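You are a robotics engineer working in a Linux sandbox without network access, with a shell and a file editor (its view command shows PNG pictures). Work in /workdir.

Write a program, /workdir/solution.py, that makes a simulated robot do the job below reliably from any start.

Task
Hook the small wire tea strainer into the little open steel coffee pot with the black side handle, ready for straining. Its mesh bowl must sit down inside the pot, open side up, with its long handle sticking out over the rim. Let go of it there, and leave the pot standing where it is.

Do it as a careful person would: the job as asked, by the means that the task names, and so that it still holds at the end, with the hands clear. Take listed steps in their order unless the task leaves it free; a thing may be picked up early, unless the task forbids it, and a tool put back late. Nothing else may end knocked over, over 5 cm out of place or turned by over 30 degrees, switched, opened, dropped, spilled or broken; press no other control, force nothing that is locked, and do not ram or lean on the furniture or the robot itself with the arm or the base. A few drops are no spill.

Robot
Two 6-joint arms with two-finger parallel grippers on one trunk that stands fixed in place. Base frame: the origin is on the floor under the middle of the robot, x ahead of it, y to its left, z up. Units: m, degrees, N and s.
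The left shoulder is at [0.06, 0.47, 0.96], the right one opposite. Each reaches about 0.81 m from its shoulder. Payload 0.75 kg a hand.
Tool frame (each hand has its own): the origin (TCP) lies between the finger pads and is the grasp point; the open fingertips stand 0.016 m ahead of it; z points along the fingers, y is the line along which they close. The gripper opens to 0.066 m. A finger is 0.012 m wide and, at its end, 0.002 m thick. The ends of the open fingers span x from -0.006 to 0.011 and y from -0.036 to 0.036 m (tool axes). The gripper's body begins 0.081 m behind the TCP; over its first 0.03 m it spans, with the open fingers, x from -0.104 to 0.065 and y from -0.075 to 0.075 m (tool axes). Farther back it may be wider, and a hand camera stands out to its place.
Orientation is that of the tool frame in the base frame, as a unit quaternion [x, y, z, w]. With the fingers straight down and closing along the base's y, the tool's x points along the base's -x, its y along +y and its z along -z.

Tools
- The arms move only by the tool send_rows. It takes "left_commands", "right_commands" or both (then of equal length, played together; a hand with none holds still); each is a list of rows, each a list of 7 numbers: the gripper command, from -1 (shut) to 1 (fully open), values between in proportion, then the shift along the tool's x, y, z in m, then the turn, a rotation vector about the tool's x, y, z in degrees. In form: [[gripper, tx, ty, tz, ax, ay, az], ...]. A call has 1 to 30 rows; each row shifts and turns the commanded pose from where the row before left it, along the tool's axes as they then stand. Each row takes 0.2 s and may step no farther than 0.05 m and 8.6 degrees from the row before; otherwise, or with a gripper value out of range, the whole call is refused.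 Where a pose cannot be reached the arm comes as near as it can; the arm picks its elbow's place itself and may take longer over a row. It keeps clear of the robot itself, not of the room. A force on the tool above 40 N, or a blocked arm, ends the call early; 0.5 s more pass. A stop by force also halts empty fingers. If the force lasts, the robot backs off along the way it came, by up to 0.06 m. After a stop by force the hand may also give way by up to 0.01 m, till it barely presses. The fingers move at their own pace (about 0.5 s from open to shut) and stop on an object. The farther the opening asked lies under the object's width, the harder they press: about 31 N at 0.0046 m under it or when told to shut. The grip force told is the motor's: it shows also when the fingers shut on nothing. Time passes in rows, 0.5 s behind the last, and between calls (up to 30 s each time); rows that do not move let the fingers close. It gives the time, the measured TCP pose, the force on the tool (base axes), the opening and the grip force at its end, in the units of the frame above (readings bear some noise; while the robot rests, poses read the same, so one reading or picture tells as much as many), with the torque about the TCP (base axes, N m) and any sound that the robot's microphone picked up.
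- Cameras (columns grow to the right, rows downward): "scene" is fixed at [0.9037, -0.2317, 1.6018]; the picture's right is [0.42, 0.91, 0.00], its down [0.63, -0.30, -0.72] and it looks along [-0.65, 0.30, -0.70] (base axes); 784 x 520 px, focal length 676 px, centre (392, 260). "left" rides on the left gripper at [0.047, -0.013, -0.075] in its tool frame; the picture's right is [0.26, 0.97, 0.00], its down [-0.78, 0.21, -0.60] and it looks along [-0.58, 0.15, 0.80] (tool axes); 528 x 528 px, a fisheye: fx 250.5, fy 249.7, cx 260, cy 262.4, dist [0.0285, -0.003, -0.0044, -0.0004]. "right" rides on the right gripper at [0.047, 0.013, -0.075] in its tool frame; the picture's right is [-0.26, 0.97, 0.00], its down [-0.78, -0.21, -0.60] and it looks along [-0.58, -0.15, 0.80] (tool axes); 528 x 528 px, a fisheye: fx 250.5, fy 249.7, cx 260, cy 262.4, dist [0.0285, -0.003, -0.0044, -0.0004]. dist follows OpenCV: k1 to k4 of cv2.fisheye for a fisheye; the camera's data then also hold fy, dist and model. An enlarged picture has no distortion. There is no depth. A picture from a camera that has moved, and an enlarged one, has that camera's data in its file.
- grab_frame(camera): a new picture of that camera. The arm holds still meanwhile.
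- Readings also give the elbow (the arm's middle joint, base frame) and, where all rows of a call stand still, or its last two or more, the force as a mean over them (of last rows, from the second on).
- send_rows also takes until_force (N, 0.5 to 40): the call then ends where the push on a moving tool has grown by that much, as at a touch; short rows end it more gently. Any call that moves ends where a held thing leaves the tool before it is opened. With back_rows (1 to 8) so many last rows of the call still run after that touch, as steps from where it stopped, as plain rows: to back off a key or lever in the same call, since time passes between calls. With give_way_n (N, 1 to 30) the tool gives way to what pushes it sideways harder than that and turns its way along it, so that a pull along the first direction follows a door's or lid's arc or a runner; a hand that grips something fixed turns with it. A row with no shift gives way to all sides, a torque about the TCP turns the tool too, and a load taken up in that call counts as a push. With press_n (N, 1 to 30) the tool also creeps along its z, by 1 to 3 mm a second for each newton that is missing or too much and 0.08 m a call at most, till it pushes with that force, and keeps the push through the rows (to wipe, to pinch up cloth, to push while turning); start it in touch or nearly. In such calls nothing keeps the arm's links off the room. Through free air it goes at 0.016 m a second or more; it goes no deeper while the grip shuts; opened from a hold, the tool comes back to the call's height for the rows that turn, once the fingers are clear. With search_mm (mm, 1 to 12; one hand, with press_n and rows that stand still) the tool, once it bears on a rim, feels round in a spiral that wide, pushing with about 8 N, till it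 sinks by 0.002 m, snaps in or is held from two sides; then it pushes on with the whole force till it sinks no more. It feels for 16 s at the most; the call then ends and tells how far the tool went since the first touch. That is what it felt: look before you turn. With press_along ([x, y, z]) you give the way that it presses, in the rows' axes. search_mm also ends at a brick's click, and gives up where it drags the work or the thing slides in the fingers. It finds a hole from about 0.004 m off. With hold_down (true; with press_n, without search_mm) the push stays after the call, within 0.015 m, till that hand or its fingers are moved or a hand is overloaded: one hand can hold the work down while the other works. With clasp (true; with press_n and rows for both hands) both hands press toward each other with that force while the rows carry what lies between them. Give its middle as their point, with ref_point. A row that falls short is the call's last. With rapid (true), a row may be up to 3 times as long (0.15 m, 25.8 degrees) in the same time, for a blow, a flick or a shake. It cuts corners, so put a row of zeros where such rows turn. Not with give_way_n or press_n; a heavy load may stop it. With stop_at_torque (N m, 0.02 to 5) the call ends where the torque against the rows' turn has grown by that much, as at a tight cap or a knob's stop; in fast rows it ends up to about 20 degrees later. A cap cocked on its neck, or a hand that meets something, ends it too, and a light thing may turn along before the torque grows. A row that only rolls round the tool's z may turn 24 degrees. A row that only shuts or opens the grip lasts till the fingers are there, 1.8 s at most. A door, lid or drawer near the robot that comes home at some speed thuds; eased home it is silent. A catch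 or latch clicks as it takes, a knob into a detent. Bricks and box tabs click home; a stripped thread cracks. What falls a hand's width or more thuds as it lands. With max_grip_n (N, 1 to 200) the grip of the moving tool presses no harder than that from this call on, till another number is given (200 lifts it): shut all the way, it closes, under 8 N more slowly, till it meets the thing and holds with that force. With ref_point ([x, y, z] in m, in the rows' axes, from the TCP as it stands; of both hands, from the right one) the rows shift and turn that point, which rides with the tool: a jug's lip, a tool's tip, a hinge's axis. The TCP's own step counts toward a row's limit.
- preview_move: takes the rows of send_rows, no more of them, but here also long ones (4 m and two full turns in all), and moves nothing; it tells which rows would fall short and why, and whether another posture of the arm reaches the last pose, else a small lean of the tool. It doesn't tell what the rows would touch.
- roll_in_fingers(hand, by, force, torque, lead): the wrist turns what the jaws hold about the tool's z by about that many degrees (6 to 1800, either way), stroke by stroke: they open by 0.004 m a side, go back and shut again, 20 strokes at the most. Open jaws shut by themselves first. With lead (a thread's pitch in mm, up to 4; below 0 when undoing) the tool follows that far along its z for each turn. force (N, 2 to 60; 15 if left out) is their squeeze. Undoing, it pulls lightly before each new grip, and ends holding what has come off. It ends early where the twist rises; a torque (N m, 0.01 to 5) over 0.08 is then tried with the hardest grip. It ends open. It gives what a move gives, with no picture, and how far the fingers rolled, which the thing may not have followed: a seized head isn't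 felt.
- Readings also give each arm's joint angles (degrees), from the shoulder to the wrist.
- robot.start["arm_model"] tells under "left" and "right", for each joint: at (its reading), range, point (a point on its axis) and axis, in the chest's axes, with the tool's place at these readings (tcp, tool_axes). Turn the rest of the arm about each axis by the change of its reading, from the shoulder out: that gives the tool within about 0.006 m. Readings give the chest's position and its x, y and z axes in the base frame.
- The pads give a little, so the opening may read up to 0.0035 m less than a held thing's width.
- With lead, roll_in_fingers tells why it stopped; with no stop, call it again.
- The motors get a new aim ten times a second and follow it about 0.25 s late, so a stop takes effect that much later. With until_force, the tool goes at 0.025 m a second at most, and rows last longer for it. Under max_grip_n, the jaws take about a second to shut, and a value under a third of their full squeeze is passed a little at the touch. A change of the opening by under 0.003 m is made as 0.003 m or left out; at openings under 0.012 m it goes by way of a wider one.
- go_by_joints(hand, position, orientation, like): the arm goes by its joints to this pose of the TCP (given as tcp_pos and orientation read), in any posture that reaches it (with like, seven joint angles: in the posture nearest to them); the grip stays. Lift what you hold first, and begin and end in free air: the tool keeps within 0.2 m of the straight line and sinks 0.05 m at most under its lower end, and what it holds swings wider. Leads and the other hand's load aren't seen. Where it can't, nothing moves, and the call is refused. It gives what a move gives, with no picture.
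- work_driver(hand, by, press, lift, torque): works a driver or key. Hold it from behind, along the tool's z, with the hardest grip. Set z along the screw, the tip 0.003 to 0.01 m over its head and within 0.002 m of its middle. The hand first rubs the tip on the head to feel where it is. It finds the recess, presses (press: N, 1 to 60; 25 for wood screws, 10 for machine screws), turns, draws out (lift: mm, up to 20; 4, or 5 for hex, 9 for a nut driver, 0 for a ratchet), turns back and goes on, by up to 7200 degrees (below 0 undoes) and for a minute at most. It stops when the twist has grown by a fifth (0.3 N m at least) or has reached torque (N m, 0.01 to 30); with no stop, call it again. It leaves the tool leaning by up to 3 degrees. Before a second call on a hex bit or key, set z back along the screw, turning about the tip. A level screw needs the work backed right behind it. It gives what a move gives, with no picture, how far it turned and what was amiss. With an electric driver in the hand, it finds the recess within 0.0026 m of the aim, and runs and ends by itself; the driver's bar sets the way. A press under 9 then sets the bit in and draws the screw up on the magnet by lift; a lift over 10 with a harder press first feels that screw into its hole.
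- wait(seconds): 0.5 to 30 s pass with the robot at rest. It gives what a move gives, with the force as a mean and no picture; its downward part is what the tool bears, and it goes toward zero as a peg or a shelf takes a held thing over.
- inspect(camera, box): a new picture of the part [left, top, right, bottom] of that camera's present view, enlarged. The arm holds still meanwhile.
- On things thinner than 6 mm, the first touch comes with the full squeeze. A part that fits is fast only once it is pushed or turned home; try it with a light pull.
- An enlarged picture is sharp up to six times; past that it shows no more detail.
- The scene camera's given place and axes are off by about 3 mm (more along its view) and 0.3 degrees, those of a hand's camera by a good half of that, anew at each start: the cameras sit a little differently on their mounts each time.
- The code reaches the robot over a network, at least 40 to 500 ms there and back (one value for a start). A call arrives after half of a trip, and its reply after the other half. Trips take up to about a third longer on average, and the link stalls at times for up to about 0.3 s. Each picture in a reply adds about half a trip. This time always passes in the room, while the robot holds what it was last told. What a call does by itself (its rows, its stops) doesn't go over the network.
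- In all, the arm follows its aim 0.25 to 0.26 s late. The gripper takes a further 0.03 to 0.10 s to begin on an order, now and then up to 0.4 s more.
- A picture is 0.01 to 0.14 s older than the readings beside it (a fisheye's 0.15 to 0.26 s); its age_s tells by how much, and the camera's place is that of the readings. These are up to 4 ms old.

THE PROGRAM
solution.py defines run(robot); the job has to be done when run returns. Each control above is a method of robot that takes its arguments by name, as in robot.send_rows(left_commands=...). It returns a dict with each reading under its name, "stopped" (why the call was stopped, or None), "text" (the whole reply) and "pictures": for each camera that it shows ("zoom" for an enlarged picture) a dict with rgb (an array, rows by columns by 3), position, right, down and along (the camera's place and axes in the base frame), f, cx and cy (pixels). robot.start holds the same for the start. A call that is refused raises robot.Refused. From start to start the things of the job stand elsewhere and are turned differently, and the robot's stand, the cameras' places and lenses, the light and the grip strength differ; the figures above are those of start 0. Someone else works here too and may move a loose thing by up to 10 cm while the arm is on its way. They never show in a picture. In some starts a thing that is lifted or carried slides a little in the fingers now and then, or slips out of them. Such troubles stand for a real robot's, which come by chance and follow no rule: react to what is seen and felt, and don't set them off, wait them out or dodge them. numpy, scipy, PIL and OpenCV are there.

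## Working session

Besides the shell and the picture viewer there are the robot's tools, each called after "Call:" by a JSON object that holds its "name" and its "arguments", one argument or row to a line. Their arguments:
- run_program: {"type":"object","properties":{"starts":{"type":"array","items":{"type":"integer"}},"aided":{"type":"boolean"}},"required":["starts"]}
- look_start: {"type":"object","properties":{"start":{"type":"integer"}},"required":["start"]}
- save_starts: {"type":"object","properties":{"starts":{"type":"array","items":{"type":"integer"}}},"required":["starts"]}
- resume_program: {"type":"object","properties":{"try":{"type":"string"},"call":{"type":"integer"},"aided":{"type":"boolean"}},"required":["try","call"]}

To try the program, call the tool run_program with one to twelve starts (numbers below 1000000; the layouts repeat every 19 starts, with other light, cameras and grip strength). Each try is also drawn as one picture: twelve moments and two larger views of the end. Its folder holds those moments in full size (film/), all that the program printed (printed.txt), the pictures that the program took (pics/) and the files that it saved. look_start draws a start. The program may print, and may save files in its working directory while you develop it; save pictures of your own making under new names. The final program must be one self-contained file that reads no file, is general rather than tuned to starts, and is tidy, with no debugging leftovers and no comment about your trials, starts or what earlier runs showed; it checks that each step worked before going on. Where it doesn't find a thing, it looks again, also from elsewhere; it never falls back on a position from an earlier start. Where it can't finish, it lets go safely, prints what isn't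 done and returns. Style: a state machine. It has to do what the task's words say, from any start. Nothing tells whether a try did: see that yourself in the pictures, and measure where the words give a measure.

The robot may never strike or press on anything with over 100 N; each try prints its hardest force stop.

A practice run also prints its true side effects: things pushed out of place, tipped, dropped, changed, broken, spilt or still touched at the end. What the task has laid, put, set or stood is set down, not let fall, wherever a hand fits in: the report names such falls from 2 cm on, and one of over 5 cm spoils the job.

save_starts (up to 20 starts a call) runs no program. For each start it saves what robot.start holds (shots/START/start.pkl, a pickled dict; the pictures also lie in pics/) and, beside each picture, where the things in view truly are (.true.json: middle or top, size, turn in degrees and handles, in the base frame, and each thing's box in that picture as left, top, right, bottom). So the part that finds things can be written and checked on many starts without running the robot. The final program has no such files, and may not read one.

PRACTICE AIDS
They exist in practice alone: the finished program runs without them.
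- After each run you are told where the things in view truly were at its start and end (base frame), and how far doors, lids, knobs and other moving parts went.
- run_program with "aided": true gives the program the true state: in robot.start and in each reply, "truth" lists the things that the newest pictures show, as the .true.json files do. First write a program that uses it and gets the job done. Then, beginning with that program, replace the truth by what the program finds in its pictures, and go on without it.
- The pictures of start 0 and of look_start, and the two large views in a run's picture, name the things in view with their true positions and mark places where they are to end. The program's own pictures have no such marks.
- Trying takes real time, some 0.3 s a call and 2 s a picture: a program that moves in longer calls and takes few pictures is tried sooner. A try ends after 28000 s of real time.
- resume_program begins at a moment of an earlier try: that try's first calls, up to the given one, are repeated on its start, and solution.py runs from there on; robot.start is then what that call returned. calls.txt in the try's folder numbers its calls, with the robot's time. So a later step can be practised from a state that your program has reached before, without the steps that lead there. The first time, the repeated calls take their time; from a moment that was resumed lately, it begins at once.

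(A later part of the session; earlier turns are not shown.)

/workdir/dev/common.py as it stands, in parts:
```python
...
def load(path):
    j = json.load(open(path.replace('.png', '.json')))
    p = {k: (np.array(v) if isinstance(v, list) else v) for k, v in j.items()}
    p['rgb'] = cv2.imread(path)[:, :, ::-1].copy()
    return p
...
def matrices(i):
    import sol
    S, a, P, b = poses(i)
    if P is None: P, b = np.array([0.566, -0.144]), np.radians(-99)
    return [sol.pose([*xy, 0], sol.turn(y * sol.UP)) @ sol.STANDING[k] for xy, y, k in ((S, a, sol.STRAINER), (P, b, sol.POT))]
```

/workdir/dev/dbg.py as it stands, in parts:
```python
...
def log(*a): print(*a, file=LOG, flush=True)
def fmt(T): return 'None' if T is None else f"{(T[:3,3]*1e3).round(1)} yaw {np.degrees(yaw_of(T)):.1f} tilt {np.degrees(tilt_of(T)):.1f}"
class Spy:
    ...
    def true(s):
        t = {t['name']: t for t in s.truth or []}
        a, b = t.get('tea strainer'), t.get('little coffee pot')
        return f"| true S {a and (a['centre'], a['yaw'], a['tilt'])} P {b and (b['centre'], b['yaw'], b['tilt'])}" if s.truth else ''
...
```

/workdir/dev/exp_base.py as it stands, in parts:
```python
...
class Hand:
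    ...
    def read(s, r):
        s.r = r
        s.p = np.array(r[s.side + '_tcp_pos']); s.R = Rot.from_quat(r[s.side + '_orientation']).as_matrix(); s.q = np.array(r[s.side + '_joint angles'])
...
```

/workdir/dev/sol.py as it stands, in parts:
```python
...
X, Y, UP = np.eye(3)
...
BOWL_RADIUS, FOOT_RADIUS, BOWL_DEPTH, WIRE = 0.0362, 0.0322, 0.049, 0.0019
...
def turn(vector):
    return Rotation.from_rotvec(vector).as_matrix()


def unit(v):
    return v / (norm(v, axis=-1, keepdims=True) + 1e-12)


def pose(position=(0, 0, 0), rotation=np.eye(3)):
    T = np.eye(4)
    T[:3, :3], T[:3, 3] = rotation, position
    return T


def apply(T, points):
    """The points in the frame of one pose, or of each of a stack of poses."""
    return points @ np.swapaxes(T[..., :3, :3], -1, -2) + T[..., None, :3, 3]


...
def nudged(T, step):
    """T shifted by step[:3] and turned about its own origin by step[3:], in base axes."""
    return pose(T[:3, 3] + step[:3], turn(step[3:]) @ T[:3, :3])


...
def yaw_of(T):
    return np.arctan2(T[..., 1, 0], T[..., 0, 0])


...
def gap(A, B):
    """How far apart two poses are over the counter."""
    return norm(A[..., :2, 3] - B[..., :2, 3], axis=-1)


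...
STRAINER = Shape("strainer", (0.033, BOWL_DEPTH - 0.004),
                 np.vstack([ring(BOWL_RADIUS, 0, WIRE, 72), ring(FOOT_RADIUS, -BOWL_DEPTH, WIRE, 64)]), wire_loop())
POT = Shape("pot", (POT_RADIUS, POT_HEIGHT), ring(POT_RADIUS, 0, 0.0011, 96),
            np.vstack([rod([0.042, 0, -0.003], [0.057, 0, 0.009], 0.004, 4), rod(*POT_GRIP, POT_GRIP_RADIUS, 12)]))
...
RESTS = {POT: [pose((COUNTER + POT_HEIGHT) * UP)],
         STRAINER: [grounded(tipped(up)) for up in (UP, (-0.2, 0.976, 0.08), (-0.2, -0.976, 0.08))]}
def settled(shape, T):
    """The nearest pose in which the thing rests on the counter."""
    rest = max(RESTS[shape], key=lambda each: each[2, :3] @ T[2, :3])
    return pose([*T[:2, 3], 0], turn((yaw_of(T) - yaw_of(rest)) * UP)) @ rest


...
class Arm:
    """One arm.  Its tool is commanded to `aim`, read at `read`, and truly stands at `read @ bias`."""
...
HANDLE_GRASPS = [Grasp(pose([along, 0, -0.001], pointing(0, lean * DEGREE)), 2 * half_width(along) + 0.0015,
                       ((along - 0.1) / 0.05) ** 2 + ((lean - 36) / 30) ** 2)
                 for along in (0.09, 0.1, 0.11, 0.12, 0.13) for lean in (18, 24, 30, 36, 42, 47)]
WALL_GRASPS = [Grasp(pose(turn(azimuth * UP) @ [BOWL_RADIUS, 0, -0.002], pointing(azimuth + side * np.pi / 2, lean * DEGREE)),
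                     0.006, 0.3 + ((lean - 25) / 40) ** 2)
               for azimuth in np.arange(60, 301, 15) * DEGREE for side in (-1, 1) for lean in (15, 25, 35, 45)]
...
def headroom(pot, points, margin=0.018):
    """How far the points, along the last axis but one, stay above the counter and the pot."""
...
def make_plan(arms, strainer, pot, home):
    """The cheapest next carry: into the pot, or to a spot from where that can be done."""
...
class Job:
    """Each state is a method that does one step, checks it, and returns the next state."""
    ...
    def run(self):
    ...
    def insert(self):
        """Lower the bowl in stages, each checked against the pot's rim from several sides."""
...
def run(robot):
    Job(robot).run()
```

```bash
cd /workdir && sed -n 760,1040p dev/sol.py; cat dev/dbg.py dev/drops.py dev/common.py; cat dev/t6.py
```

```text
def cheapest(choices, strainer, pot, all_goals):
    """The best plan that an arm can follow all the way with one of the choices of arm and grasp, or None."""
    options = []
    for arm, grasp in choices:
        pick = grasp.cost + effort(arm, strainer @ grasp.tool, pot, 0.06 * (grasp.width is not None))
        for goals in all_goals if np.isfinite(pick) else ():
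            put = effort(arm, goals.poses @ grasp.tool, pot, BOWL_DEPTH + HOVER if goals.in_pot else 2 * HOVER)
            costs = pick + swing(strainer, goals.poses) + put + goals.costs
            options += [(costs[k], Plan(arm, grasp, goals.poses[k], goals.in_pot))
                        for k in np.argsort(costs)[:12] if np.isfinite(costs[k])]
    for _, plan in sorted(options, key=first):
        tools = route(strainer, plan.goal, plan.grasp.tool, pot)
        if np.isfinite(plan.arm.strain(tools[1:])).all() and np.abs(np.diff(plan.arm.joints(tools))).max() < 60:
            return plan
    return None


def make_plan(arms, strainer, pot, home):
    """The cheapest next carry: into the pot, or to a spot from where that can be done."""
    ends = seats(pot)

    def finishing(starts):
        turning = swing(starts[:, None], ends.poses)
        return np.min([grasp.cost + effort(arm, starts @ grasp.tool, pot, 0.06)
                       + (turning + effort(arm, ends.poses @ grasp.tool, pot, BOWL_DEPTH + HOVER)).min(1)
                       for arm, grasp in product(arms, HANDLE_GRASPS)], 0)

    onward = finishing(spots(strainer, pot, home, np.eye(3), 0).poses)
    if tilt_of(strainer) > 60 * DEGREE:
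        leaning = [spots(strainer, pot, home, rotation, 0.3 * np.minimum(onward, 5)) for rotation in LEANING]
        return cheapest(product(arms, FLAT_GRASPS), strainer, pot, leaning)
    upright = spots(strainer, pot, home, np.eye(3), 1.5 + onward)
    return cheapest(product(arms, HANDLE_GRASPS + WALL_GRASPS), strainer, pot, [ends, upright])


# -------------------------------------------------------------------------------------- state machine

class Job:
    """Each state is a method that does one step, checks it, and returns the next state."""

    PATIENCE = 150  # States, after which the strainer is only put back and let go.

    def __init__(self, robot):
        self.robot, self.arms = robot, [Arm(robot, "left"), Arm(robot, "right")]
        self.eyes = Eyes(robot, self.arms)
        self.arm, self.helper = self.arms
        self.plan, self.home, self.trouble = None, None, "it took too many tries"
        self.steps, self.lookouts = 0, list(zip(*(arm.posts for arm in self.arms)))

    def run(self):
        state = self.survey
        while state:
            self.steps += 1
            try:
                state = state() if self.steps < self.PATIENCE + 15 else self.give_up()
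            except (Stopped, self.robot.Refused, np.linalg.LinAlgError) as error:
                state = self.failed(f"a step was cut short ({error})", self.lift if self.eyes.holder else self.release)

    @property
    def strainer(self):
        return self.eyes.place(STRAINER)

    @property
    def pot(self):
        return self.eyes.place(POT)

    @property
    def cameras(self):
        return [None, self.helper, self.arm]

    @property
    def hold(self):
        """The tool's pose in the frame of the held strainer."""
        return inv(self.eyes.held)

    def failed(self, trouble, state):
        self.trouble = trouble
        print(f"Trouble: {trouble}.")
        return state

    def go_to_post(self, arm):
        post = self.eyes.post(arm) if self.eyes.where else arm.posts[0]
        if norm(post[:3, 3] - arm.tool[:3, 3]) > 0.05:
            arm.travel(post)

    def replan(self, all_goals):
        """The best plan for the strainer as it now lies in the fingers."""
        return cheapest([(self.arm, Grasp(self.hold, None, 0))], self.strainer, self.pot, all_goals)

    def in_fingers(self):
        x, y, z = apply(self.eyes.held, STRAINER.points).T
        return ((np.abs(x) < 0.012) & (np.abs(y) < self.arm.opening / 2 + 0.006) & (z > -0.035) & (z < 0.019)).any()

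    def seated(self):
        """Whether the bowl hangs upright in the pot, with the handle over the rim."""
        bowl, handle = apply(self.strainer, np.array([[0, 0, 0], 0.08 * X]))[:, 2] - self.pot[2, 3]
        return gap(self.strainer, self.pot) < 0.008 and tilt_of(self.strainer) < 15 * DEGREE and bowl < 0.008 and handle > -0.002

    def survey(self):
        """With empty hands: find both things, and see whether the job is done."""
        for shape in (POT, STRAINER):
            if not self.eyes.find(shape, self.cameras):
                return self.failed(f"the {shape.name} was not found", self.look_elsewhere)
        if self.eyes.freedom[STRAINER] is FREE:
            self.eyes.doubt[STRAINER] = FREE
            self.eyes.measure({STRAINER: 0.02, POT: 0}, self.cameras)
            self.eyes.doubt[STRAINER] = UNMOVED
            return self.finish if self.seated() else self.failed("the strainer does not sit right in the pot", self.choose)
        self.home = self.strainer if self.home is None else self.home
        return self.choose

    def look_elsewhere(self):
        if not self.lookouts:
            return self.give_up
        for arm, post in zip(self.arms, self.lookouts.pop()):
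            arm.travel(post)
            self.eyes.take_bearings(arm, list(self.eyes.where))
        return self.survey

    def choose(self):
        if self.steps > self.PATIENCE:
            return self.give_up
        self.plan = make_plan(self.arms, self.strainer, self.pot, self.home)
        if self.plan is None:
            return self.failed("no grasp brings the strainer to the pot", self.give_up)
        self.arm, self.helper = sorted(self.arms, key=lambda arm: arm is not self.plan.arm)
        return self.approach

    def approach(self):
        eyes = self.eyes
        self.go_to_post(self.helper)
        self.arm.travel(raised(self.strainer @ self.plan.grasp.tool, 0.11))
        unseen = [shape for shape in (POT, STRAINER) if not eyes.confirm(shape, None)]
        eyes.take_bearings(self.helper, sorted((POT, STRAINER), key=lambda shape: shape in unseen))
        for shape in unseen:
            if not eyes.confirm(shape, self.helper):
                return self.failed(f"the {shape.name} is no longer seen at its place", self.retreat)
        return self.align

    def align(self):
        """Come down round the grasp in stages, all but the last corrected by the hand's own camera."""
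        arm, goal = self.arm, self.strainer @ self.plan.grasp.tool
        stages = [(0.05, 0.04, 15 * DEGREE), (0.025, 0.006, 3 * DEGREE), (0.0, 0.004, 2.5 * DEGREE)]
        stage = 0
        for _ in range(9):
            height, shift, angle = stages[stage]
            arm.follow([raised(goal, height)], 0.008)
            if height:
                seen = self.eyes.sight(arm, {STRAINER: 0.04 if stage == 0 else 0.01})
                if not seen:
                    return self.failed("the hand's camera does not see the strainer", self.retreat)
                arm.bias = inv(arm.read) @ self.strainer @ inv(seen[0].pose) @ arm.tool
            error = difference(arm.tool, raised(goal, height))
            if norm(error[:3]) < shift and norm(error[3:]) < angle:
                stage += 1
                if stage == len(stages):
                    return self.grip
        return self.failed("the hand does not come into line", self.retreat)

    def grip(self):
        self.arm.set_grip(-1.0)
        if abs(self.arm.opening - self.plan.grasp.width) > 0.004:
            return self.failed("the fingers did not get hold", self.release)
        self.eyes.held = inv(self.arm.tool) @ self.strainer
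        self.eyes.holder, self.eyes.doubt[STRAINER] = self.arm, IN_GRIP
        return self.lift

    def lift(self):
        """Raise the strainer clear of what is under it, and see how it lies in the fingers."""
        for _ in range(4):
            room = headroom(self.pot, apply(self.strainer, STRAINER_POINTS))
            if room < HOVER / 2 or self.arm.adrift:
                self.arm.follow([raised(self.arm.tool, max(HOVER - room, 0.005))], 0.008)
            seen = self.eyes.find_held(self.cameras)
            if self.arm.opening < 0.004 and not (seen and self.in_fingers()):
                return self.failed("the strainer has left the fingers", self.release)
            if not seen:
                return self.failed("the held strainer is not seen", self.put_back)
            if headroom(self.pot, apply(self.strainer, STRAINER_POINTS)) > HOVER / 2:
                return self.carry if self.steps < self.PATIENCE else self.put_back
        return self.failed("the strainer does not come along", self.release)

    def carry(self):
        """Go one leg of the way, after a fresh look at the pot."""
        if not self.eyes.find(POT, self.cameras):
            return self.failed("the pot was not found", self.put_back)
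        goal = self.plan.goal
        free = headroom(self.pot, apply(goal, STRAINER_POINTS)) > -0.001
        plan = self.replan([seats(self.pot) if self.plan.in_pot else Goals(goal[None], 0 if free else np.inf, False)])
        if plan is None:
            return self.failed("the goal is out of reach with this hold", self.put_back)
        self.plan, tools = plan, route(self.strainer, plan.goal, self.hold, self.pot)
        leg = list(takewhile(lambda tool: gap(tool, tools[0]) < 0.15, tools))
        self.arm.follow(leg, 0.015)
        if len(leg) < len(tools):
            return self.lift
        return self.insert if plan.in_pot else self.set_down

    def insert(self):
        """Lower the bowl in stages, each checked against the pot's rim from several sides."""
        stages = [(BOWL_DEPTH + HOVER, 0.025), (BOWL_DEPTH + 0.008, 0.002), (0.03, 0.003), (0.008, 0.004)]
        stage = 0
        for _ in range(12):
            height, tolerance = stages[stage]
            depth = min(height, BOWL_DEPTH)
            if stage:
                level = tilt_of(self.strainer) < 2.5 * DEGREE or stage > 1
                axes = (self.strainer if level else self.plan.goal)[:3, :3]
                self.arm.follow([pose(self.pot[:3, 3] + (height - depth) * UP + depth * axes[:, 2], axes) @ self.hold], 0.007)
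            seen = self.eyes.measure({STRAINER: 0.012 if stage else 0.025, POT: 0 if stage else 0.01}, self.cameras)
            if not any(a.arm is b.arm for a, b in combinations(seen, 2)):
                return self.failed("strainer and pot are not seen together", self.lift)
            entering = apply(self.strainer, -depth * UP)[0] - self.pot[:3, 3] - (height - depth) * UP
            if tilt_of(self.strainer) > 9 * DEGREE or (stage > 1 and np.abs(entering).max() > 0.009) or self.arm.opening < 0.004:
                return self.failed("the strainer has shifted in the fingers", self.lift)
            if norm(entering[:2]) < tolerance and (tilt_of(self.strainer) < 5 * DEGREE or stage != 1):
                stage += 1
                if stage == len(stages):
                    self.eyes.expect(STRAINER, raised(self.strainer, -height), FREE)
                    return self.release
        return self.failed("the bowl does not come into line with the pot", self.lift)

    def put_back(self):
        """Take the strainer to the counter, as nearly upright as the hold allows."""
        as_held = tipped(self.strainer[2, :3])
        ways = [(np.eye(3), 0), (LEANING[0], 2), (LEANING[1], 2), (as_held, 8)]
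        plan = self.replan([spots(self.strainer, self.pot, self.home, rotation, cost) for rotation, cost in ways])
        self.plan = plan or Plan(self.arm, None, grounded(self.strainer[:3, :3], self.home[:2, 3]), False)
        self.arm.follow(list(route(self.strainer, self.plan.goal, self.hold, self.pot)), 0.015)
        return self.set_down

    def set_down(self):
        for height in (0.018, 0.003):
            if not self.eyes.find_held(self.cameras) and self.arm.opening < 0.004:
                return self.failed("the strainer has left the fingers", self.release)
            goal = self.plan.goal if self.replan([Goals(self.plan.goal[None], 0, False)]) else None
            goal = grounded(self.strainer[:3, :3], self.strainer[:2, 3]) if goal is None else goal
            self.arm.follow([raised(goal, height) @ self.hold], 0.007)
        self.eyes.expect(STRAINER, goal, ON_COUNTER)
        return self.release

    def release(self):
        if self.eyes.holder and self.eyes.doubt[STRAINER] is IN_GRIP:
            self.eyes.expect(STRAINER, self.strainer, ON_COUNTER)
        self.eyes.holder = None
        self.arm.set_grip(1.0)
        return self.retreat

    def retreat(self):
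        """Draw the open hand back and up, and out of the cameras' way."""
        back = self.arm.tool @ pose(-0.03 * UP)
        self.arm.follow([back, raised(back, max(COUNTER + 0.15 - back[2, 3], 0))], 0.012)
        self.go_to_post(self.arm)
        return self.survey

    def finish(self):
        print("Done: the strainer sits in the pot.")

    def give_up(self):
        with suppress(Stopped, self.robot.Refused):
            if self.eyes.holder:
                self.release()
                self.retreat()
        print(f"Not done: the strainer is not hooked into the pot, because {self.trouble}.")


def run(robot):
    Job(robot).run()
"""Development wrapper: logs states, sightings and fusions next to the truth."""
import sys, time, traceback, pickle
import numpy as np, cv2
import sol
from sol import *
np.set_printoptions(suppress=True, linewidth=200)
LOG = open('log.txt', 'w')
def log(*a): print(*a, file=LOG, flush=True)
def fmt(T): return 'None' if T is None else f"{(T[:3,3]*1e3).round(1)} yaw {np.degrees(yaw_of(T)):.1f} tilt {np.degrees(tilt_of(T)):.1f}"
class Spy:
    def __init__(s, robot): s.r, s.n, s.truth, s.clock = robot, 0, robot.start.get('truth'), 0
    def __getattr__(s, name):
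        f = getattr(s.r, name)
        if name in ('start', 'Refused'): return f
        def call(**k):
            try: out = f(**k)
            except s.r.Refused as e: log('   REFUSED', name, e); raise
            s.n += 1; s.truth = out.get('truth', s.truth); s.clock = out.get('clock', s.clock)
            if out.get('stopped'): log('   STOP', out['text'])
            return out
        return call
    def true(s):
        t = {t['name']: t for t in s.truth or []}
        a, b = t.get('tea strainer'), t.get('little coffee pot')
        return f"| true S {a and (a['centre'], a['yaw'], a['tilt'])} P {b and (b['centre'], b['yaw'], b['tilt'])}" if s.truth else ''
def overlay(view, items, text):
    im = view.rgb[:, :, ::-1].copy()
    for k, (shape, T) in enumerate(items):
        keep = view.visible(shape, T)
        if not keep.any(): continue
        px, n, sc = view.outline(shape, T, keep)
        for p, nn, s, r in zip(px, n, sc, shape.thick[keep]):
            for sg in (-1, 1):
                q = p + sg * r * s * nn
                if np.abs(q).max() < 3000: cv2.circle(im, (int(round(q[0] * 16)), int(round(q[1] * 16))), 14, (0, 0, 255) if shape is STRAINER else (0, 255, 0), -1, cv2.LINE_AA, 4)
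    cv2.putText(im, text, (110 if im.shape[1] == 784 else 5, 20), 0, 0.55, (0, 255, 255), 2)
    return im
def wrap(cls, name, after, before=None):
    f = getattr(cls, name)
    def g(self, *a, **k):
        if before: before(self, *a)
        out = f(self, *a, **k); after(self, out, *a); return out
    g.__name__ = name
    setattr(cls, name, g)
def run(robot):
    spy = Spy(robot)
    def viewed(e, v, arm, *a):
        if v is not None: v.tag, v.n, v.items, v.text = (arm.side if arm else 'scene'), spy.n, [], ''
    wrap(Eyes, 'view', viewed)
    def fitted(v, out, shape, guess, *x):
        q, T = out
        d = difference(guess, T)
        log(f"      #{v.n} {v.tag:5s} {shape.name:8s} q {q:.2f} ring {v.quality(shape, T, shape.round):.2f} hdl {v.quality(shape, T, ~shape.round):.2f} n {v.visible(shape, T).sum():3d} {v.scale(T)/1e3:.1f}px/mm d {(d[:3]*1e3).round(1)} {np.degrees(d[3:]).round(1)}")
        v.items.append((shape, T)); v.text += f' {shape.name} {q:.2f}'
        cv2.imwrite(f'fit{v.n:03d}.jpg', overlay(v, v.items, v.tag + v.text))
        pickle.dump(dict(eye=v.eye, axes=v.axes, guess=guess, T=T, x=x, shape=shape.name, q=q, blockers=[(getattr(b, 'name', None) or b.opening, U) for b, U in v.blockers]), open(f'fit{v.n:03d}_{shape.name}.pkl', 'wb'))
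    wrap(View, 'locate', fitted); wrap(View, 'complete', fitted)
    def fused(e, out, *a):
        S, P = e.where[STRAINER], e.where[POT]
        foot = apply(S, -BOWL_DEPTH * UP)[0] - P[:3, 3]
        log('    fused S', fmt(S), 'mid', (apply(S, np.array([.0615, 0, -.0245]))[0] * 1e3).round(0), 'P', fmt(P), 'foot', (foot * 1e3).round(1), spy.true())
        log('       bias', *[f"{a.side} {(difference(a.read, a.tool)[:3]*1e3).round(0)} {np.degrees(difference(a.read, a.tool)[3:]).round(1)}" for a in e.arms])
    wrap(Eyes, 'fuse', fused)
    def moved(a, out, tool, *x):
        if isinstance(tool, list): tool = tool[-1]
        d = difference(tool, a.tool)
        log(f'   {a.side} t={spy.clock} at {(a.tool[:3,3]*1e3).round(0)} miss {(d[:3]*1e3).round(1)} {np.degrees(d[3:]).round(1)} trim {a.trim.round(1)} span {norm(a.wrist(a.tool)):.3f} open {a.opening}')
    wrap(Arm, 'follow', moved); wrap(Arm, 'travel', moved)
    for name, f in list(vars(Job).items()):
        if callable(f) and not name.startswith('_') and name not in ('run', 'seated', 'failed') and f.__code__.co_argcount == 1:
            wrap(Job, name, lambda j, out: None, lambda j, name=name: log(f'{name.upper()} call {spy.n} t={spy.clock} open {j.arm and j.arm.opening}', spy.true()))
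    wrap(Job, 'failed', lambda j, out, t, s: log('!!! TROUBLE', t))
    def planned(j, out):
        if j.plan: G = j.plan.grasp.tool; log('  plan', j.plan.arm.side, (G[:3, 3] * 1e3).round(0), 'z', G[:3, 2].round(2), 'spot', fmt(j.plan.spot))
    wrap(Job, 'choose', planned)
    try: Job(spy).run()
    except Exception: log(traceback.format_exc()); print(traceback.format_exc()[-600:])
    log('END', spy.n, spy.clock, spy.true())
import numpy as np, random
import sol
from sol import *
from dbg import Spy
def state(r):
    t = {t['name']: t for t in r.get('truth', [])}
    s, p = t.get('tea strainer'), t.get('coffee pot') or t.get('little coffee pot')
    return s and (s['centre'], s['yaw'], s['tilt']), p and (p.get('centre', p.get('top')), p.get('tilt'))
class Drops(Job):
    def finish(self): return self.choose if self.count < 6 else None
    count = 0
    def failed(self, t, s): return s
    def choose(self):
        self.tries = 0
        return Job.choose(self)
    def carry(self):
        if self.plan.spot is not None or self.count >= 6: return Job.carry(self)
        self.count += 1
        robot, arm = self.arm.robot, self.arm
        hold = inv(self.eyes.held); ends = seats(self.pot)
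        cost = effort(self.arm, ends @ hold, self.pot, BOWL_DEPTH + HOVER) + swing(yaw_of(self.strainer), yaw_of(ends))
        goal = ends[np.argmin(cost)]
        gap = [0.10, 0.10, 0.09, 0.02, 0.04, 0.06][self.count - 1]
        high = 0.085
        way = unit(self.strainer[:2, 3] - self.pot[:2, 3])
        T = pose([*(self.pot[:2, 3] + gap * way), 0.931 + high], self.strainer[:3, :3] if gap > 0.09 else goal[:3, :3])
        arm.follow([raised(self.strainer, high - 0.015) @ hold, T @ hold], 0.015)
        weak = WEAK
        look = lambda: (self.eyes.view(None, T[None, :3, 3] - [0, 0, 0.06], 0.07), state({'truth': robot.truth}))[1]
        if weak:
            try:
                robot.send_rows(**{arm.side + '_commands': [[-1, 0, 0, 0, 0, 0, 0]] * 8}, max_grip_n=1)
                a = look()
                for k in range(4): r = robot.send_rows(**{arm.side + '_commands': [[(0.021 + 0.0015 * k) / 0.033 - 1, 0, 0, 0, 0, 0, 0]] * 3}, max_grip_n=200)
            except Exception as e: print(e)
        else: a = None; arm.set_grip(1.0)
        robot.wait(seconds=2)
        print(gap, high, a and a[0], '->', look())
        return self.release
WEAK = False
def run(robot):
    global WEAK
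    WEAK = robot.start['pictures']['scene']['position'][1] < -0.25
    Drops(Spy(robot)).run()
import json, cv2, numpy as np, pickle
def load(path):
    j = json.load(open(path.replace('.png', '.json')))
    p = {k: (np.array(v) if isinstance(v, list) else v) for k, v in j.items()}
    p['rgb'] = cv2.imread(path)[:, :, ::-1].copy()
    return p
def proj(p, X):
    d = np.asarray(X) - p['position']
    z = d @ p['along']
    return np.stack([p['cx'] + p['f'] * (d @ p['right']) / z, p['cy'] + p['f'] * (d @ p['down']) / z], -1)
def truth(i):
    out = {}
    for c in ('scene', 'left', 'right'):
        for t in json.load(open(f'/workdir/shots/{i}/pics/000_{c}.true.json'))['things']:
            out[t['name']] = t
    return out
def poses(i):
    t = truth(i % 19)
    s = t['tea strainer']; a = np.radians(s['yaw'])
    S = np.array(s['centre'][:2]) - 0.0625 * np.array([np.cos(a), np.sin(a)])
    if 'coffee pot' in t:
        P = np.array(t['coffee pot']['top'][:2]); b = np.radians(t['coffee pot']['yaw'])
    elif 'little coffee pot' in t:
        q = t['little coffee pot']; b = np.radians(q['yaw'])
        P = np.array(q['centre'][:2]) - 0.0315 * np.array([np.cos(b), np.sin(b)])
    else: P, b = None, None
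    return S, a, P, b
def matrices(i):
    import sol
    S, a, P, b = poses(i)
    if P is None: P, b = np.array([0.566, -0.144]), np.radians(-99)
    return [sol.pose([*xy, 0], sol.turn(y * sol.UP)) @ sol.STANDING[k] for xy, y, k in ((S, a, sol.STRAINER), (P, b, sol.POT))]
import json, glob, re, pickle, numpy as np
from sol import *
import common
np.set_printoptions(suppress=True, linewidth=200)
class R: pass
r = R(); r.start = pickle.load(open('/workdir/shots/0/start.pkl', 'rb')); r.start.setdefault('stopped', None)
arms = [Arm(r, 'left'), Arm(r, 'right')]
eyes = {}
for f in glob.glob('/workdir/runs/*/pics/000_scene.json') + glob.glob('/workdir/shots/*/pics/000_scene.json'):
    eyes[int(re.search(r'(?:start|shots/)(\d+)', f).group(1))] = np.array(json.load(open(f))['position'])
def body(arm, tool):
    q = np.radians(arm.joints(tool)); wrist = arm.shoulder + arm.wrist(tool)
    elbow = arm.shoulder + UPPER_ARM * (turn(-arm.sign * q[0] * UP) @ turn((q[1] + ELBOW_SET) * Y))[:, 2]
    return np.vstack([np.linspace(arm.shoulder, elbow, 6), np.linspace(elbow, wrist, 6), np.linspace(wrist, tool[:3, 3], 5), apply(tool, HAND_POINTS)])
def gap(points, eye, targets):
    return norm(np.cross(points[:, None] - eye, unit(targets - eye)), axis=-1).min()
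C = [(0.36, 0.34, 1.23, 128, 50), (0.48, 0.38, 1.2, 108, 50), (0.28, 0.27, 1.23, 145, 50), (0.56, 0.40, 1.16, 115, 55), (0.26, 0.2, 1.12, 150, 55), (0.34, 0.46, 1.14, 125, 60), (0.24, 0.36, 1.3, 140, 45)]
for c in C:
    T = pose(c[:3], pointing(c[3] * DEGREE, c[4] * DEGREE)); print(c, arms[0].joints(T).round(0), arms[0].strain(T).round(2), norm(arms[0].wrist(T)).round(3))
L = [common.matrices(i) for i in range(19)]
G = np.zeros((len(eyes), 19, 2, len(C)))
for e, (n, eye) in enumerate(eyes.items()):
    for l, (S, P) in enumerate(x[-2:] for x in L):
        targets = np.vstack([apply(S, np.array([[0, 0, 0], [0.12, 0, 0]])), apply(P, np.array([[0, 0, 0], [0.09, 0, 0.02], [0, 0, 0.07]]))])
        for a, arm in enumerate(arms):
            for k, c in enumerate(C):
                G[e, l, a, k] = gap(body(arm, pose([c[0], c[1] * arm.sign, c[2]], pointing(c[3] * DEGREE * arm.sign, c[4] * DEGREE))), eye, targets)
for a in range(2):
    print('arm', a, 'share with gap<5cm', (G[:, :, a] < 0.05).mean((0, 1)).round(3))
    for sub in ([0, 1], [0, 2], [0, 1, 2], [0, 2, 3], [0, 3, 4], [0, 2, 5], list(range(len(C)))): print('  best of', sub, (G[:, :, a][..., sub].max(-1) < 0.05).mean().round(3), G[:, :, a][..., sub].max(-1).min().round(3))
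```

```bash
cd /workdir && python - <<'E'
import re
s=open('dev/dbg.py').read()
s=s.replace("""        pickle.dump(dict(eye=v.eye, axes=v.axes, guess=guess, T=T, x=x, shape=shape.name, q=q, blockers=[(getattr(b, 'name', None) or b.opening, U) for b, U in v.blockers]), open(f'fit{v.n:03d}_{shape.name}.pkl', 'wb'))\n""","""        pickle.dump(dict(eye=v.eye, axes=v.axes, guess=guess, T=T, x=x, shape=shape.name, q=q, blockers=[(getattr(b, 'name', None) or b.opening, U) for b, U in v.blockers.items()]), open(f'fit{v.n:03d}_{shape.name}.pkl', 'wb'))\n""")
s=s.replace("""        S, P = e.where[STRAINER], e.where[POT]
        foot = apply(S, -BOWL_DEPTH * UP)[0] - P[:3, 3]
        log('    fused S', fmt(S), 'mid', (apply(S, np.array([.0615, 0, -.0245]))[0] * 1e3).round(0), 'P', fmt(P), 'foot', (foot * 1e3).round(1), spy.true())
""","""        S, P = e.where.get(STRAINER), e.where.get(POT)
        if S is None or P is None: return log('    fused S', fmt(S), 'P', fmt(P), spy.true())
        foot = apply(S, -BOWL_DEPTH * UP)[0] - P[:3, 3]
        log('    fused S', fmt(S), 'mid', (apply(S, np.array([.0615, 0, -.0245]))[0] * 1e3).round(0), 'P', fmt(P), 'foot', (foot * 1e3).round(1), spy.true())
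""")
s=s.replace("name not in ('run', 'seated', 'failed')","name not in ('run', 'seated', 'failed', 'in_fingers')")
s=s.replace("'spot', fmt(j.plan.spot))","'goal', fmt(j.plan.goal), j.plan.in_pot)")
s=s.replace("def run(robot):\n    spy = Spy(robot)","def run(robot, job=Job):\n    spy = Spy(robot)")
s=s.replace("    try: Job(spy).run()","    t0 = time.process_time()\n    try: job(spy).run()")
s=s.replace("    log('END', spy.n, spy.clock, spy.true())","    log('END', spy.n, spy.clock, 'cpu', round(time.process_time() - t0, 1), spy.true())")
open('dev/dbg.py','w').write(s)
s=open('dev/common.py').read()
s=s.replace("sol.STANDING[k]","sol.RESTS[k][0]")
open('dev/common.py','w').write(s)
E
cat > dev/t7.py <<'E'
import pickle, time, numpy as np
from sol import *
import common
np.set_printoptions(suppress=True, linewidth=200)
class R: pass
r = R(); r.start = pickle.load(open('/workdir/shots/0/start.pkl', 'rb')); r.start.setdefault('stopped', None)
arms = [Arm(r, 'left'), Arm(r, 'right')]
def chain(S, P, verbose=False):
    home, out = S, []
    for _ in range(5):
        p = make_plan(arms, S, P, home)
        if p is None: out.append('NONE'); break
        kind = 'H' if any(p.grasp is g for g in HANDLE_GRASPS) else 'W' if any(p.grasp is g for g in WALL_GRASPS) else 'F'
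        out.append(f"{p.arm.side[0]}{kind}" + ('>pot' if p.in_pot else f">{gap(p.goal, S)*100:.0f}cm,{np.degrees((yaw_of(p.goal)-yaw_of(S)+np.pi)%(2*np.pi)-np.pi):.0f}"))
        if p.in_pot: break
        S = settled(STRAINER, p.goal)
    return out
if __name__ == '__main__':
    for i in range(19):
        S, P = common.matrices(i); t = time.time()
        print(i, S[:2, 3].round(2), round(np.degrees(yaw_of(S))), P[:2, 3].round(2), round(np.degrees(yaw_of(P))), chain(S, P), round(time.time() - t, 2))
E
cd dev && python t7.py
```

```text
0 [0.57 0.09] 155 [ 0.48 -0.12] 86 ['lH>pot'] 0.4
1 [0.45 0.24] 95 [0.44 0.04] -2 ['lH>pot'] 0.56
2 [0.58 0.08] 154 [ 0.51 -0.15] 105 ['lH>pot'] 0.36
3 [0.62 0.1 ] 141 [ 0.44 -0.03] -95 ['lH>pot'] 0.35
4 [0.43 0.23] 28 [ 0.53 -0.02] -48 ['lH>pot'] 0.6
5 [0.53 0.09] 88 [ 0.45 -0.03] -46 ['lH>pot'] 0.34
6 [0.45 0.14] 20 [ 0.44 -0.04] -92 ['lW>0cm,50', 'lH>pot'] 0.94
7 [0.52 0.26] 86 [ 0.47 -0.12] 166 ['lH>pot'] 0.79
8 [0.58 0.34] 161 [ 0.57 -0.14] -99 ['lH>pot'] 0.79
9 [0.61 0.11] 76 [ 0.53 -0.05] -162 ['lW>0cm,34', 'lH>pot'] 0.53
10 [0.53 0.22] -167 [ 0.5 -0.1] 176 ['lH>pot'] 0.65
11 [0.54 0.18] 147 [ 0.61 -0.08] -128 ['lH>pot'] 0.51
12 [0.56 0.27] 136 [0.46 0.04] -134 ['lH>pot'] 0.51
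13 [0.61 0.23] -100 [ 0.52 -0.16] -37 ['lW>12cm,-30', 'rH>pot'] 1.0
14 [0.57 0.13] 109 [ 0.52 -0.09] 114 ['lH>pot'] 0.39
15 [0.61 0.08] 115 [ 0.48 -0.06] 160 ['lH>pot'] 0.31
16 [0.47 0.07] 79 [ 0.59 -0.04] -85 ['lH>pot'] 0.38
17 [0.59 0.18] -146 [ 0.54 -0.1 ] 86 ['lH>pot'] 0.48
18 [0.61 0.16] 108 [ 0.55 -0.02] -40 ['lH>pot'] 0.37
```

```bash
cd /workdir/dev && cat > t8.py <<'E'
from t7 import *
from collections import Counter
rng = np.random.default_rng(0)
for mode in ('moved', 'lying'):
    c = Counter(); bad = []
    for n in range(95):
        S, P = common.matrices(n % 19)
        for _ in range(100):
            d = rng.uniform(0.03, 0.1) * unit(rng.normal(size=2))
            if mode == 'moved':
                S2, P2 = (nudged(S, np.r_[d, 0, 0, 0, rng.normal() * 0.4]), P) if n % 2 else (S, nudged(P, np.r_[d, 0, 0, 0, rng.normal() * 0.4]))
            else:
                S2, P2 = pose([*(P[:2, 3] + rng.uniform(0.09, 0.16) * unit(d)), 0], turn(rng.uniform(-np.pi, np.pi) * UP)) @ RESTS[STRAINER][1 + n % 2], P
            if headroom(P2, apply(S2, STRAINER.points), 0.01) > -0.002 and min(S2[0, 3], P2[0, 3]) > 0.41 and max(S2[0, 3], P2[0, 3]) < 0.68: break
        ch = chain(S2, P2)
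        c[' '.join(x[:2] if x != 'NONE' else x for x in ch)] += 1
        if ch[-1] == 'NONE' or len(ch) > 3: bad.append((n % 19, S2[:2, 3].round(2), round(np.degrees(yaw_of(S2))), P2[:2, 3].round(2), round(np.degrees(yaw_of(P2))), ch))
    print(mode, c)
    for b in bad: print('  ', b)
E
python t8.py; cd ..; cat > solution.py <<'E'
import sys; sys.path.insert(0,'/workdir/dev')
from dbg import run
E
```

```text
moved Counter({'lH': 67, 'lW lH': 14, 'lH rH': 5, 'lW rH': 4, 'rH': 3, 'NONE': 2})
   (2, array([0.68, 0.07]), -170, array([ 0.51, -0.15]), 105, ['NONE'])
   (15, array([0.65, 0.  ]), 173, array([ 0.48, -0.06]), 160, ['NONE'])
lying Counter({'NONE': 95})
   (0, array([0.58, 0.  ]), -30, array([ 0.48, -0.12]), 86, ['NONE'])
   (1, array([ 0.49, -0.04]), 8, array([0.44, 0.04]), -2, ['NONE'])
   (2, array([ 0.65, -0.11]), -26, array([ 0.51, -0.15]), 105, ['NONE'])
   (3, array([ 0.42, -0.16]), -1, array([ 0.44, -0.03]), -95, ['NONE'])
   (4, array([0.54, 0.11]), -30, array([ 0.53, -0.02]), -48, ['NONE'])
   (5, array([0.41, 0.12]), 148, array([ 0.45, -0.03]), -46, ['NONE'])
   (6, array([ 0.52, -0.11]), -115, array([ 0.44, -0.04]), -92, ['NONE'])
   (7, array([ 0.59, -0.17]), 69, array([ 0.47, -0.12]), 166, ['NONE'])
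   (8, array([ 0.54, -0.02]), 155, array([ 0.57, -0.14]), -99, ['NONE'])
   (9, array([ 0.56, -0.15]), 44, array([ 0.53, -0.05]), -162, ['NONE'])
   (10, array([ 0.63, -0.07]), 35, array([ 0.5, -0.1]), 176, ['NONE'])
   (11, array([0.62, 0.02]), -147, array([ 0.61, -0.08]), -128, ['NONE'])
   (12, array([0.55, 0.15]), -161, array([0.46, 0.04]), -134, ['NONE'])
   (13, array([ 0.56, -0.04]), 74, array([ 0.52, -0.16]), -37, ['NONE'])
   (14, array([ 0.61, -0.09]), -53, array([ 0.52, -0.09]), 114, ['NONE'])
   (15, array([ 0.6 , -0.08]), 81, array([ 0.48, -0.06]), 160, ['NONE'])
   (16, array([ 0.49, -0.14]), 78, array([ 0.59, -0.04]), -85, ['NONE'])
   (17, array([ 0.46, -0.13]), -125, array([ 0.54, -0.1 ]), 86, ['NONE'])
   (18, array([ 0.48, -0.1 ]), 100, array([ 0.55, -0.02]), -40, ['NONE'])
   (0, array([ 0.61, -0.08]), 79, array([ 0.48, -0.12]), 86, ['NONE'])
   (1, array([0.47, 0.14]), 103, array([0.44, 0.04]), -2, ['NONE'])
   (2, array([ 0.57, -0.07]), 116, array([ 0.51, -0.15]), 105, ['NONE'])
   (3, array([ 0.55, -0.04]), -25, array([ 0.44, -0.03]), -95, ['NONE'])
   (4, array([ 0.44, -0.11]), -144, array([ 0.53, -0.02]), -48, ['NONE'])
   (5, array([0.44, 0.08]), -18, array([ 0.45, -0.03]), -46, ['NONE'])
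   (6, array([0.49, 0.04]), -167, array([ 0.44, -0.04]), -92, ['NONE'])
   (7, array([0.45, 0.03]), -15, array([ 0.47, -0.12]), 166, ['NONE'])
   (8, array([ 0.59, -0.03]), -11, array([ 0.57, -0.14]), -99, ['NONE'])
   (9, array([0.61, 0.05]), 46, array([ 0.53, -0.05]), -162, ['NONE'])
   (10, array([ 0.6 , -0.02]), 154, array([ 0.5, -0.1]), 176, ['NONE'])
   (11, array([ 0.59, -0.23]), -125, array([ 0.61, -0.08]), -128, ['NONE'])
   (12, array([0.54, 0.1 ]), 91, array([0.46, 0.04]), -134, ['NONE'])
   (13, array([ 0.58, -0.03]), -76, array([ 0.52, -0.16]), -37, ['NONE'])
   (14, array([ 0.46, -0.21]), 114, array([ 0.52, -0.09]), 114, ['NONE'])
   (15, array([ 0.52, -0.21]), -65, array([ 0.48, -0.06]), 160, ['NONE'])
   (16, array([0.46, 0.02]), -120, array([ 0.59, -0.04]), -85, ['NONE'])
   (17, array([ 0.63, -0.22]), 44, array([ 0.54, -0.1 ]), 86, ['NONE'])
   (18, array([ 0.52, -0.14]), -83, array([ 0.55, -0.02]), -40, ['NONE'])
   (0, array([ 0.54, -0.18]), -36, array([ 0.48, -0.12]), 86, ['NONE'])
   (1, array([0.58, 0.03]), 41, array([0.44, 0.04]), -2, ['NONE'])
   (2, array([ 0.51, -0.26]), 150, array([ 0.51, -0.15]), 105, ['NONE'])
   (3, array([0.49, 0.08]), -55, array([ 0.44, -0.03]), -95, ['NONE'])
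   (4, array([ 0.66, -0.08]), 38, array([ 0.53, -0.02]), -48, ['NONE'])
   (5, array([0.55, 0.02]), 112, array([ 0.45, -0.03]), -46, ['NONE'])
   (6, array([0.54, 0.02]), -65, array([ 0.44, -0.04]), -92, ['NONE'])
   (7, array([ 0.51, -0.23]), -36, array([ 0.47, -0.12]), 166, ['NONE'])
   (8, array([ 0.44, -0.19]), -159, array([ 0.57, -0.14]), -99, ['NONE'])
   (9, array([ 0.53, -0.18]), -157, array([ 0.53, -0.05]), -162, ['NONE'])
   (10, array([ 0.6 , -0.03]), 67, array([ 0.5, -0.1]), 176, ['NONE'])
   (11, array([ 0.47, -0.09]), -163, array([ 0.61, -0.08]), -128, ['NONE'])
   (12, array([0.61, 0.07]), 19, array([0.46, 0.04]), -134, ['NONE'])
   (13, array([ 0.44, -0.06]), -146, array([ 0.52, -0.16]), -37, ['NONE'])
   (14, array([0.59, 0.03]), 169, array([ 0.52, -0.09]), 114, ['NONE'])
   (15, array([ 0.44, -0.19]), -58, array([ 0.48, -0.06]), 160, ['NONE'])
   (16, array([ 0.55, -0.18]), 118, array([ 0.59, -0.04]), -85, ['NONE'])
   (17, array([ 0.44, -0.11]), -54, array([ 0.54, -0.1 ]), 86, ['NONE'])
   (18, array([0.59, 0.09]), 47, array([ 0.55, -0.02]), -40, ['NONE'])
   (0, array([ 0.46, -0.27]), 49, array([ 0.48, -0.12]), 86, ['NONE'])
   (1, array([ 0.46, -0.09]), 35, array([0.44, 0.04]), -2, ['NONE'])
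   (2, array([ 0.44, -0.28]), -32, array([ 0.51, -0.15]), 105, ['NONE'])
   (3, array([0.48, 0.07]), 77, array([ 0.44, -0.03]), -95, ['NONE'])
   (4, array([0.55, 0.08]), 86, array([ 0.53, -0.02]), -48, ['NONE'])
   (5, array([ 0.47, -0.18]), -1, array([ 0.45, -0.03]), -46, ['NONE'])
   (6, array([ 0.51, -0.11]), 98, array([ 0.44, -0.04]), -92, ['NONE'])
   (7, array([ 0.51, -0.22]), -150, array([ 0.47, -0.12]), 166, ['NONE'])
   (8, array([ 0.52, -0.01]), -118, array([ 0.57, -0.14]), -99, ['NONE'])
   (9, array([0.55, 0.07]), 130, array([ 0.53, -0.05]), -162, ['NONE'])
   (10, array([ 0.64, -0.08]), 57, array([ 0.5, -0.1]), 176, ['NONE'])
   (11, array([0.68, 0.04]), 157, array([ 0.61, -0.08]), -128, ['NONE'])
   (12, array([0.43, 0.17]), 163, array([0.46, 0.04]), -134, ['NONE'])
   (13, array([ 0.61, -0.09]), 49, array([ 0.52, -0.16]), -37, ['NONE'])
   (14, array([ 0.62, -0.17]), -161, array([ 0.52, -0.09]), 114, ['NONE'])
   (15, array([0.56, 0.02]), 127, array([ 0.48, -0.06]), 160, ['NONE'])
   (16, array([0.5 , 0.02]), 42, array([ 0.59, -0.04]), -85, ['NONE'])
   (17, array([ 0.65, -0.05]), 136, array([ 0.54, -0.1 ]), 86, ['NONE'])
   (18, array([0.59, 0.11]), 146, array([ 0.55, -0.02]), -40, ['NONE'])
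   (0, array([ 0.61, -0.07]), 114, array([ 0.48, -0.12]), 86, ['NONE'])
   (1, array([ 0.47, -0.1 ]), -33, array([0.44, 0.04]), -2, ['NONE'])
   (2, array([ 0.48, -0.26]), 33, array([ 0.51, -0.15]), 105, ['NONE'])
   (3, array([ 0.56, -0.14]), -164, array([ 0.44, -0.03]), -95, ['NONE'])
   (4, array([0.55, 0.09]), 134, array([ 0.53, -0.02]), -48, ['NONE'])
   (5, array([ 0.42, -0.16]), -60, array([ 0.45, -0.03]), -46, ['NONE'])
   (6, array([ 0.55, -0.12]), 103, array([ 0.44, -0.04]), -92, ['NONE'])
   (7, array([ 0.41, -0.21]), 143, array([ 0.47, -0.12]), 166, ['NONE'])
   (8, array([ 0.66, -0.27]), 66, array([ 0.57, -0.14]), -99, ['NONE'])
   (9, array([0.53, 0.09]), 102, array([ 0.53, -0.05]), -162, ['NONE'])
   (10, array([ 0.43, -0.01]), -168, array([ 0.5, -0.1]), 176, ['NONE'])
   (11, array([ 0.49, -0.07]), 48, array([ 0.61, -0.08]), -128, ['NONE'])
   (12, array([0.54, 0.12]), -84, array([0.46, 0.04]), -134, ['NONE'])
   (13, array([ 0.49, -0.07]), -136, array([ 0.52, -0.16]), -37, ['NONE'])
   (14, array([ 0.63, -0.06]), -34, array([ 0.52, -0.09]), 114, ['NONE'])
   (15, array([ 0.57, -0.13]), 53, array([ 0.48, -0.06]), 160, ['NONE'])
   (16, array([0.6 , 0.07]), 32, array([ 0.59, -0.04]), -85, ['NONE'])
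   (17, array([ 0.65, -0.08]), -29, array([ 0.54, -0.1 ]), 86, ['NONE'])
   (18, array([0.48, 0.08]), -157, array([ 0.55, -0.02]), -40, ['NONE'])
```

Call:
{"name": "run_program", "arguments": {
  "starts": [4212],
  "aided": true
}}

```text
start 4212: the program ran to its end; ended at 126 s after 82 calls; force stops 0; side effects: none; picture: runs/024_start4212/film.png
truly, at the start (base frame, m): tea strainer middle [0.595, 0.164, 0.906], turned -100.0 degrees; coffee pot top [0.522, -0.161, 0.884], turned -36.0 degrees; hand towel middle [0.051, 0.975, 1.17], its own corners [[-0.004, 1.058, 1.045], [0.087, 0.894, 1.049], [0.109, 0.906, 1.068], [0.0, 1.056, 1.074]], 6% lying open; little coffee pot middle [0.547, -0.18, 0.931], turned -36.0 degrees
truly, at the end (base frame, m): tea strainer middle [0.493, -0.217, 0.924], turned -116.0 degrees; coffee pot top [0.522, -0.161, 0.884], turned -36.0 degrees; little coffee pot middle [0.547, -0.18, 0.931], turned -36.0 degrees; orange half middle [0.711, -0.392, 0.912], turned -90.0 degrees
truly, parts that move: nutcracker lever turns from -50 (shut) to 18 (open) degrees: -49.9 at the start, -49.9 to -49.9 on the way, -49.9 at the end; cutlery drawer slides from 0 (shut) to 350 (open) mm: 0 at the start, 0 to 0 on the way, 0 at the end; scale needle turns from 0 (shut) to 360 (open) degrees: -0 at the start, -0 to -0 on the way, -0 at the end; spoon drawer slides from 0 (shut) to 350 (open) mm: 0 at the start, 0 to 0 on the way, 0 at the end; scale pan slides from -1 (shut) to 15 (open) mm: -0 at the start, -0 to -0 on the way, -0 at the end
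Done: the strainer sits in the pot.
```

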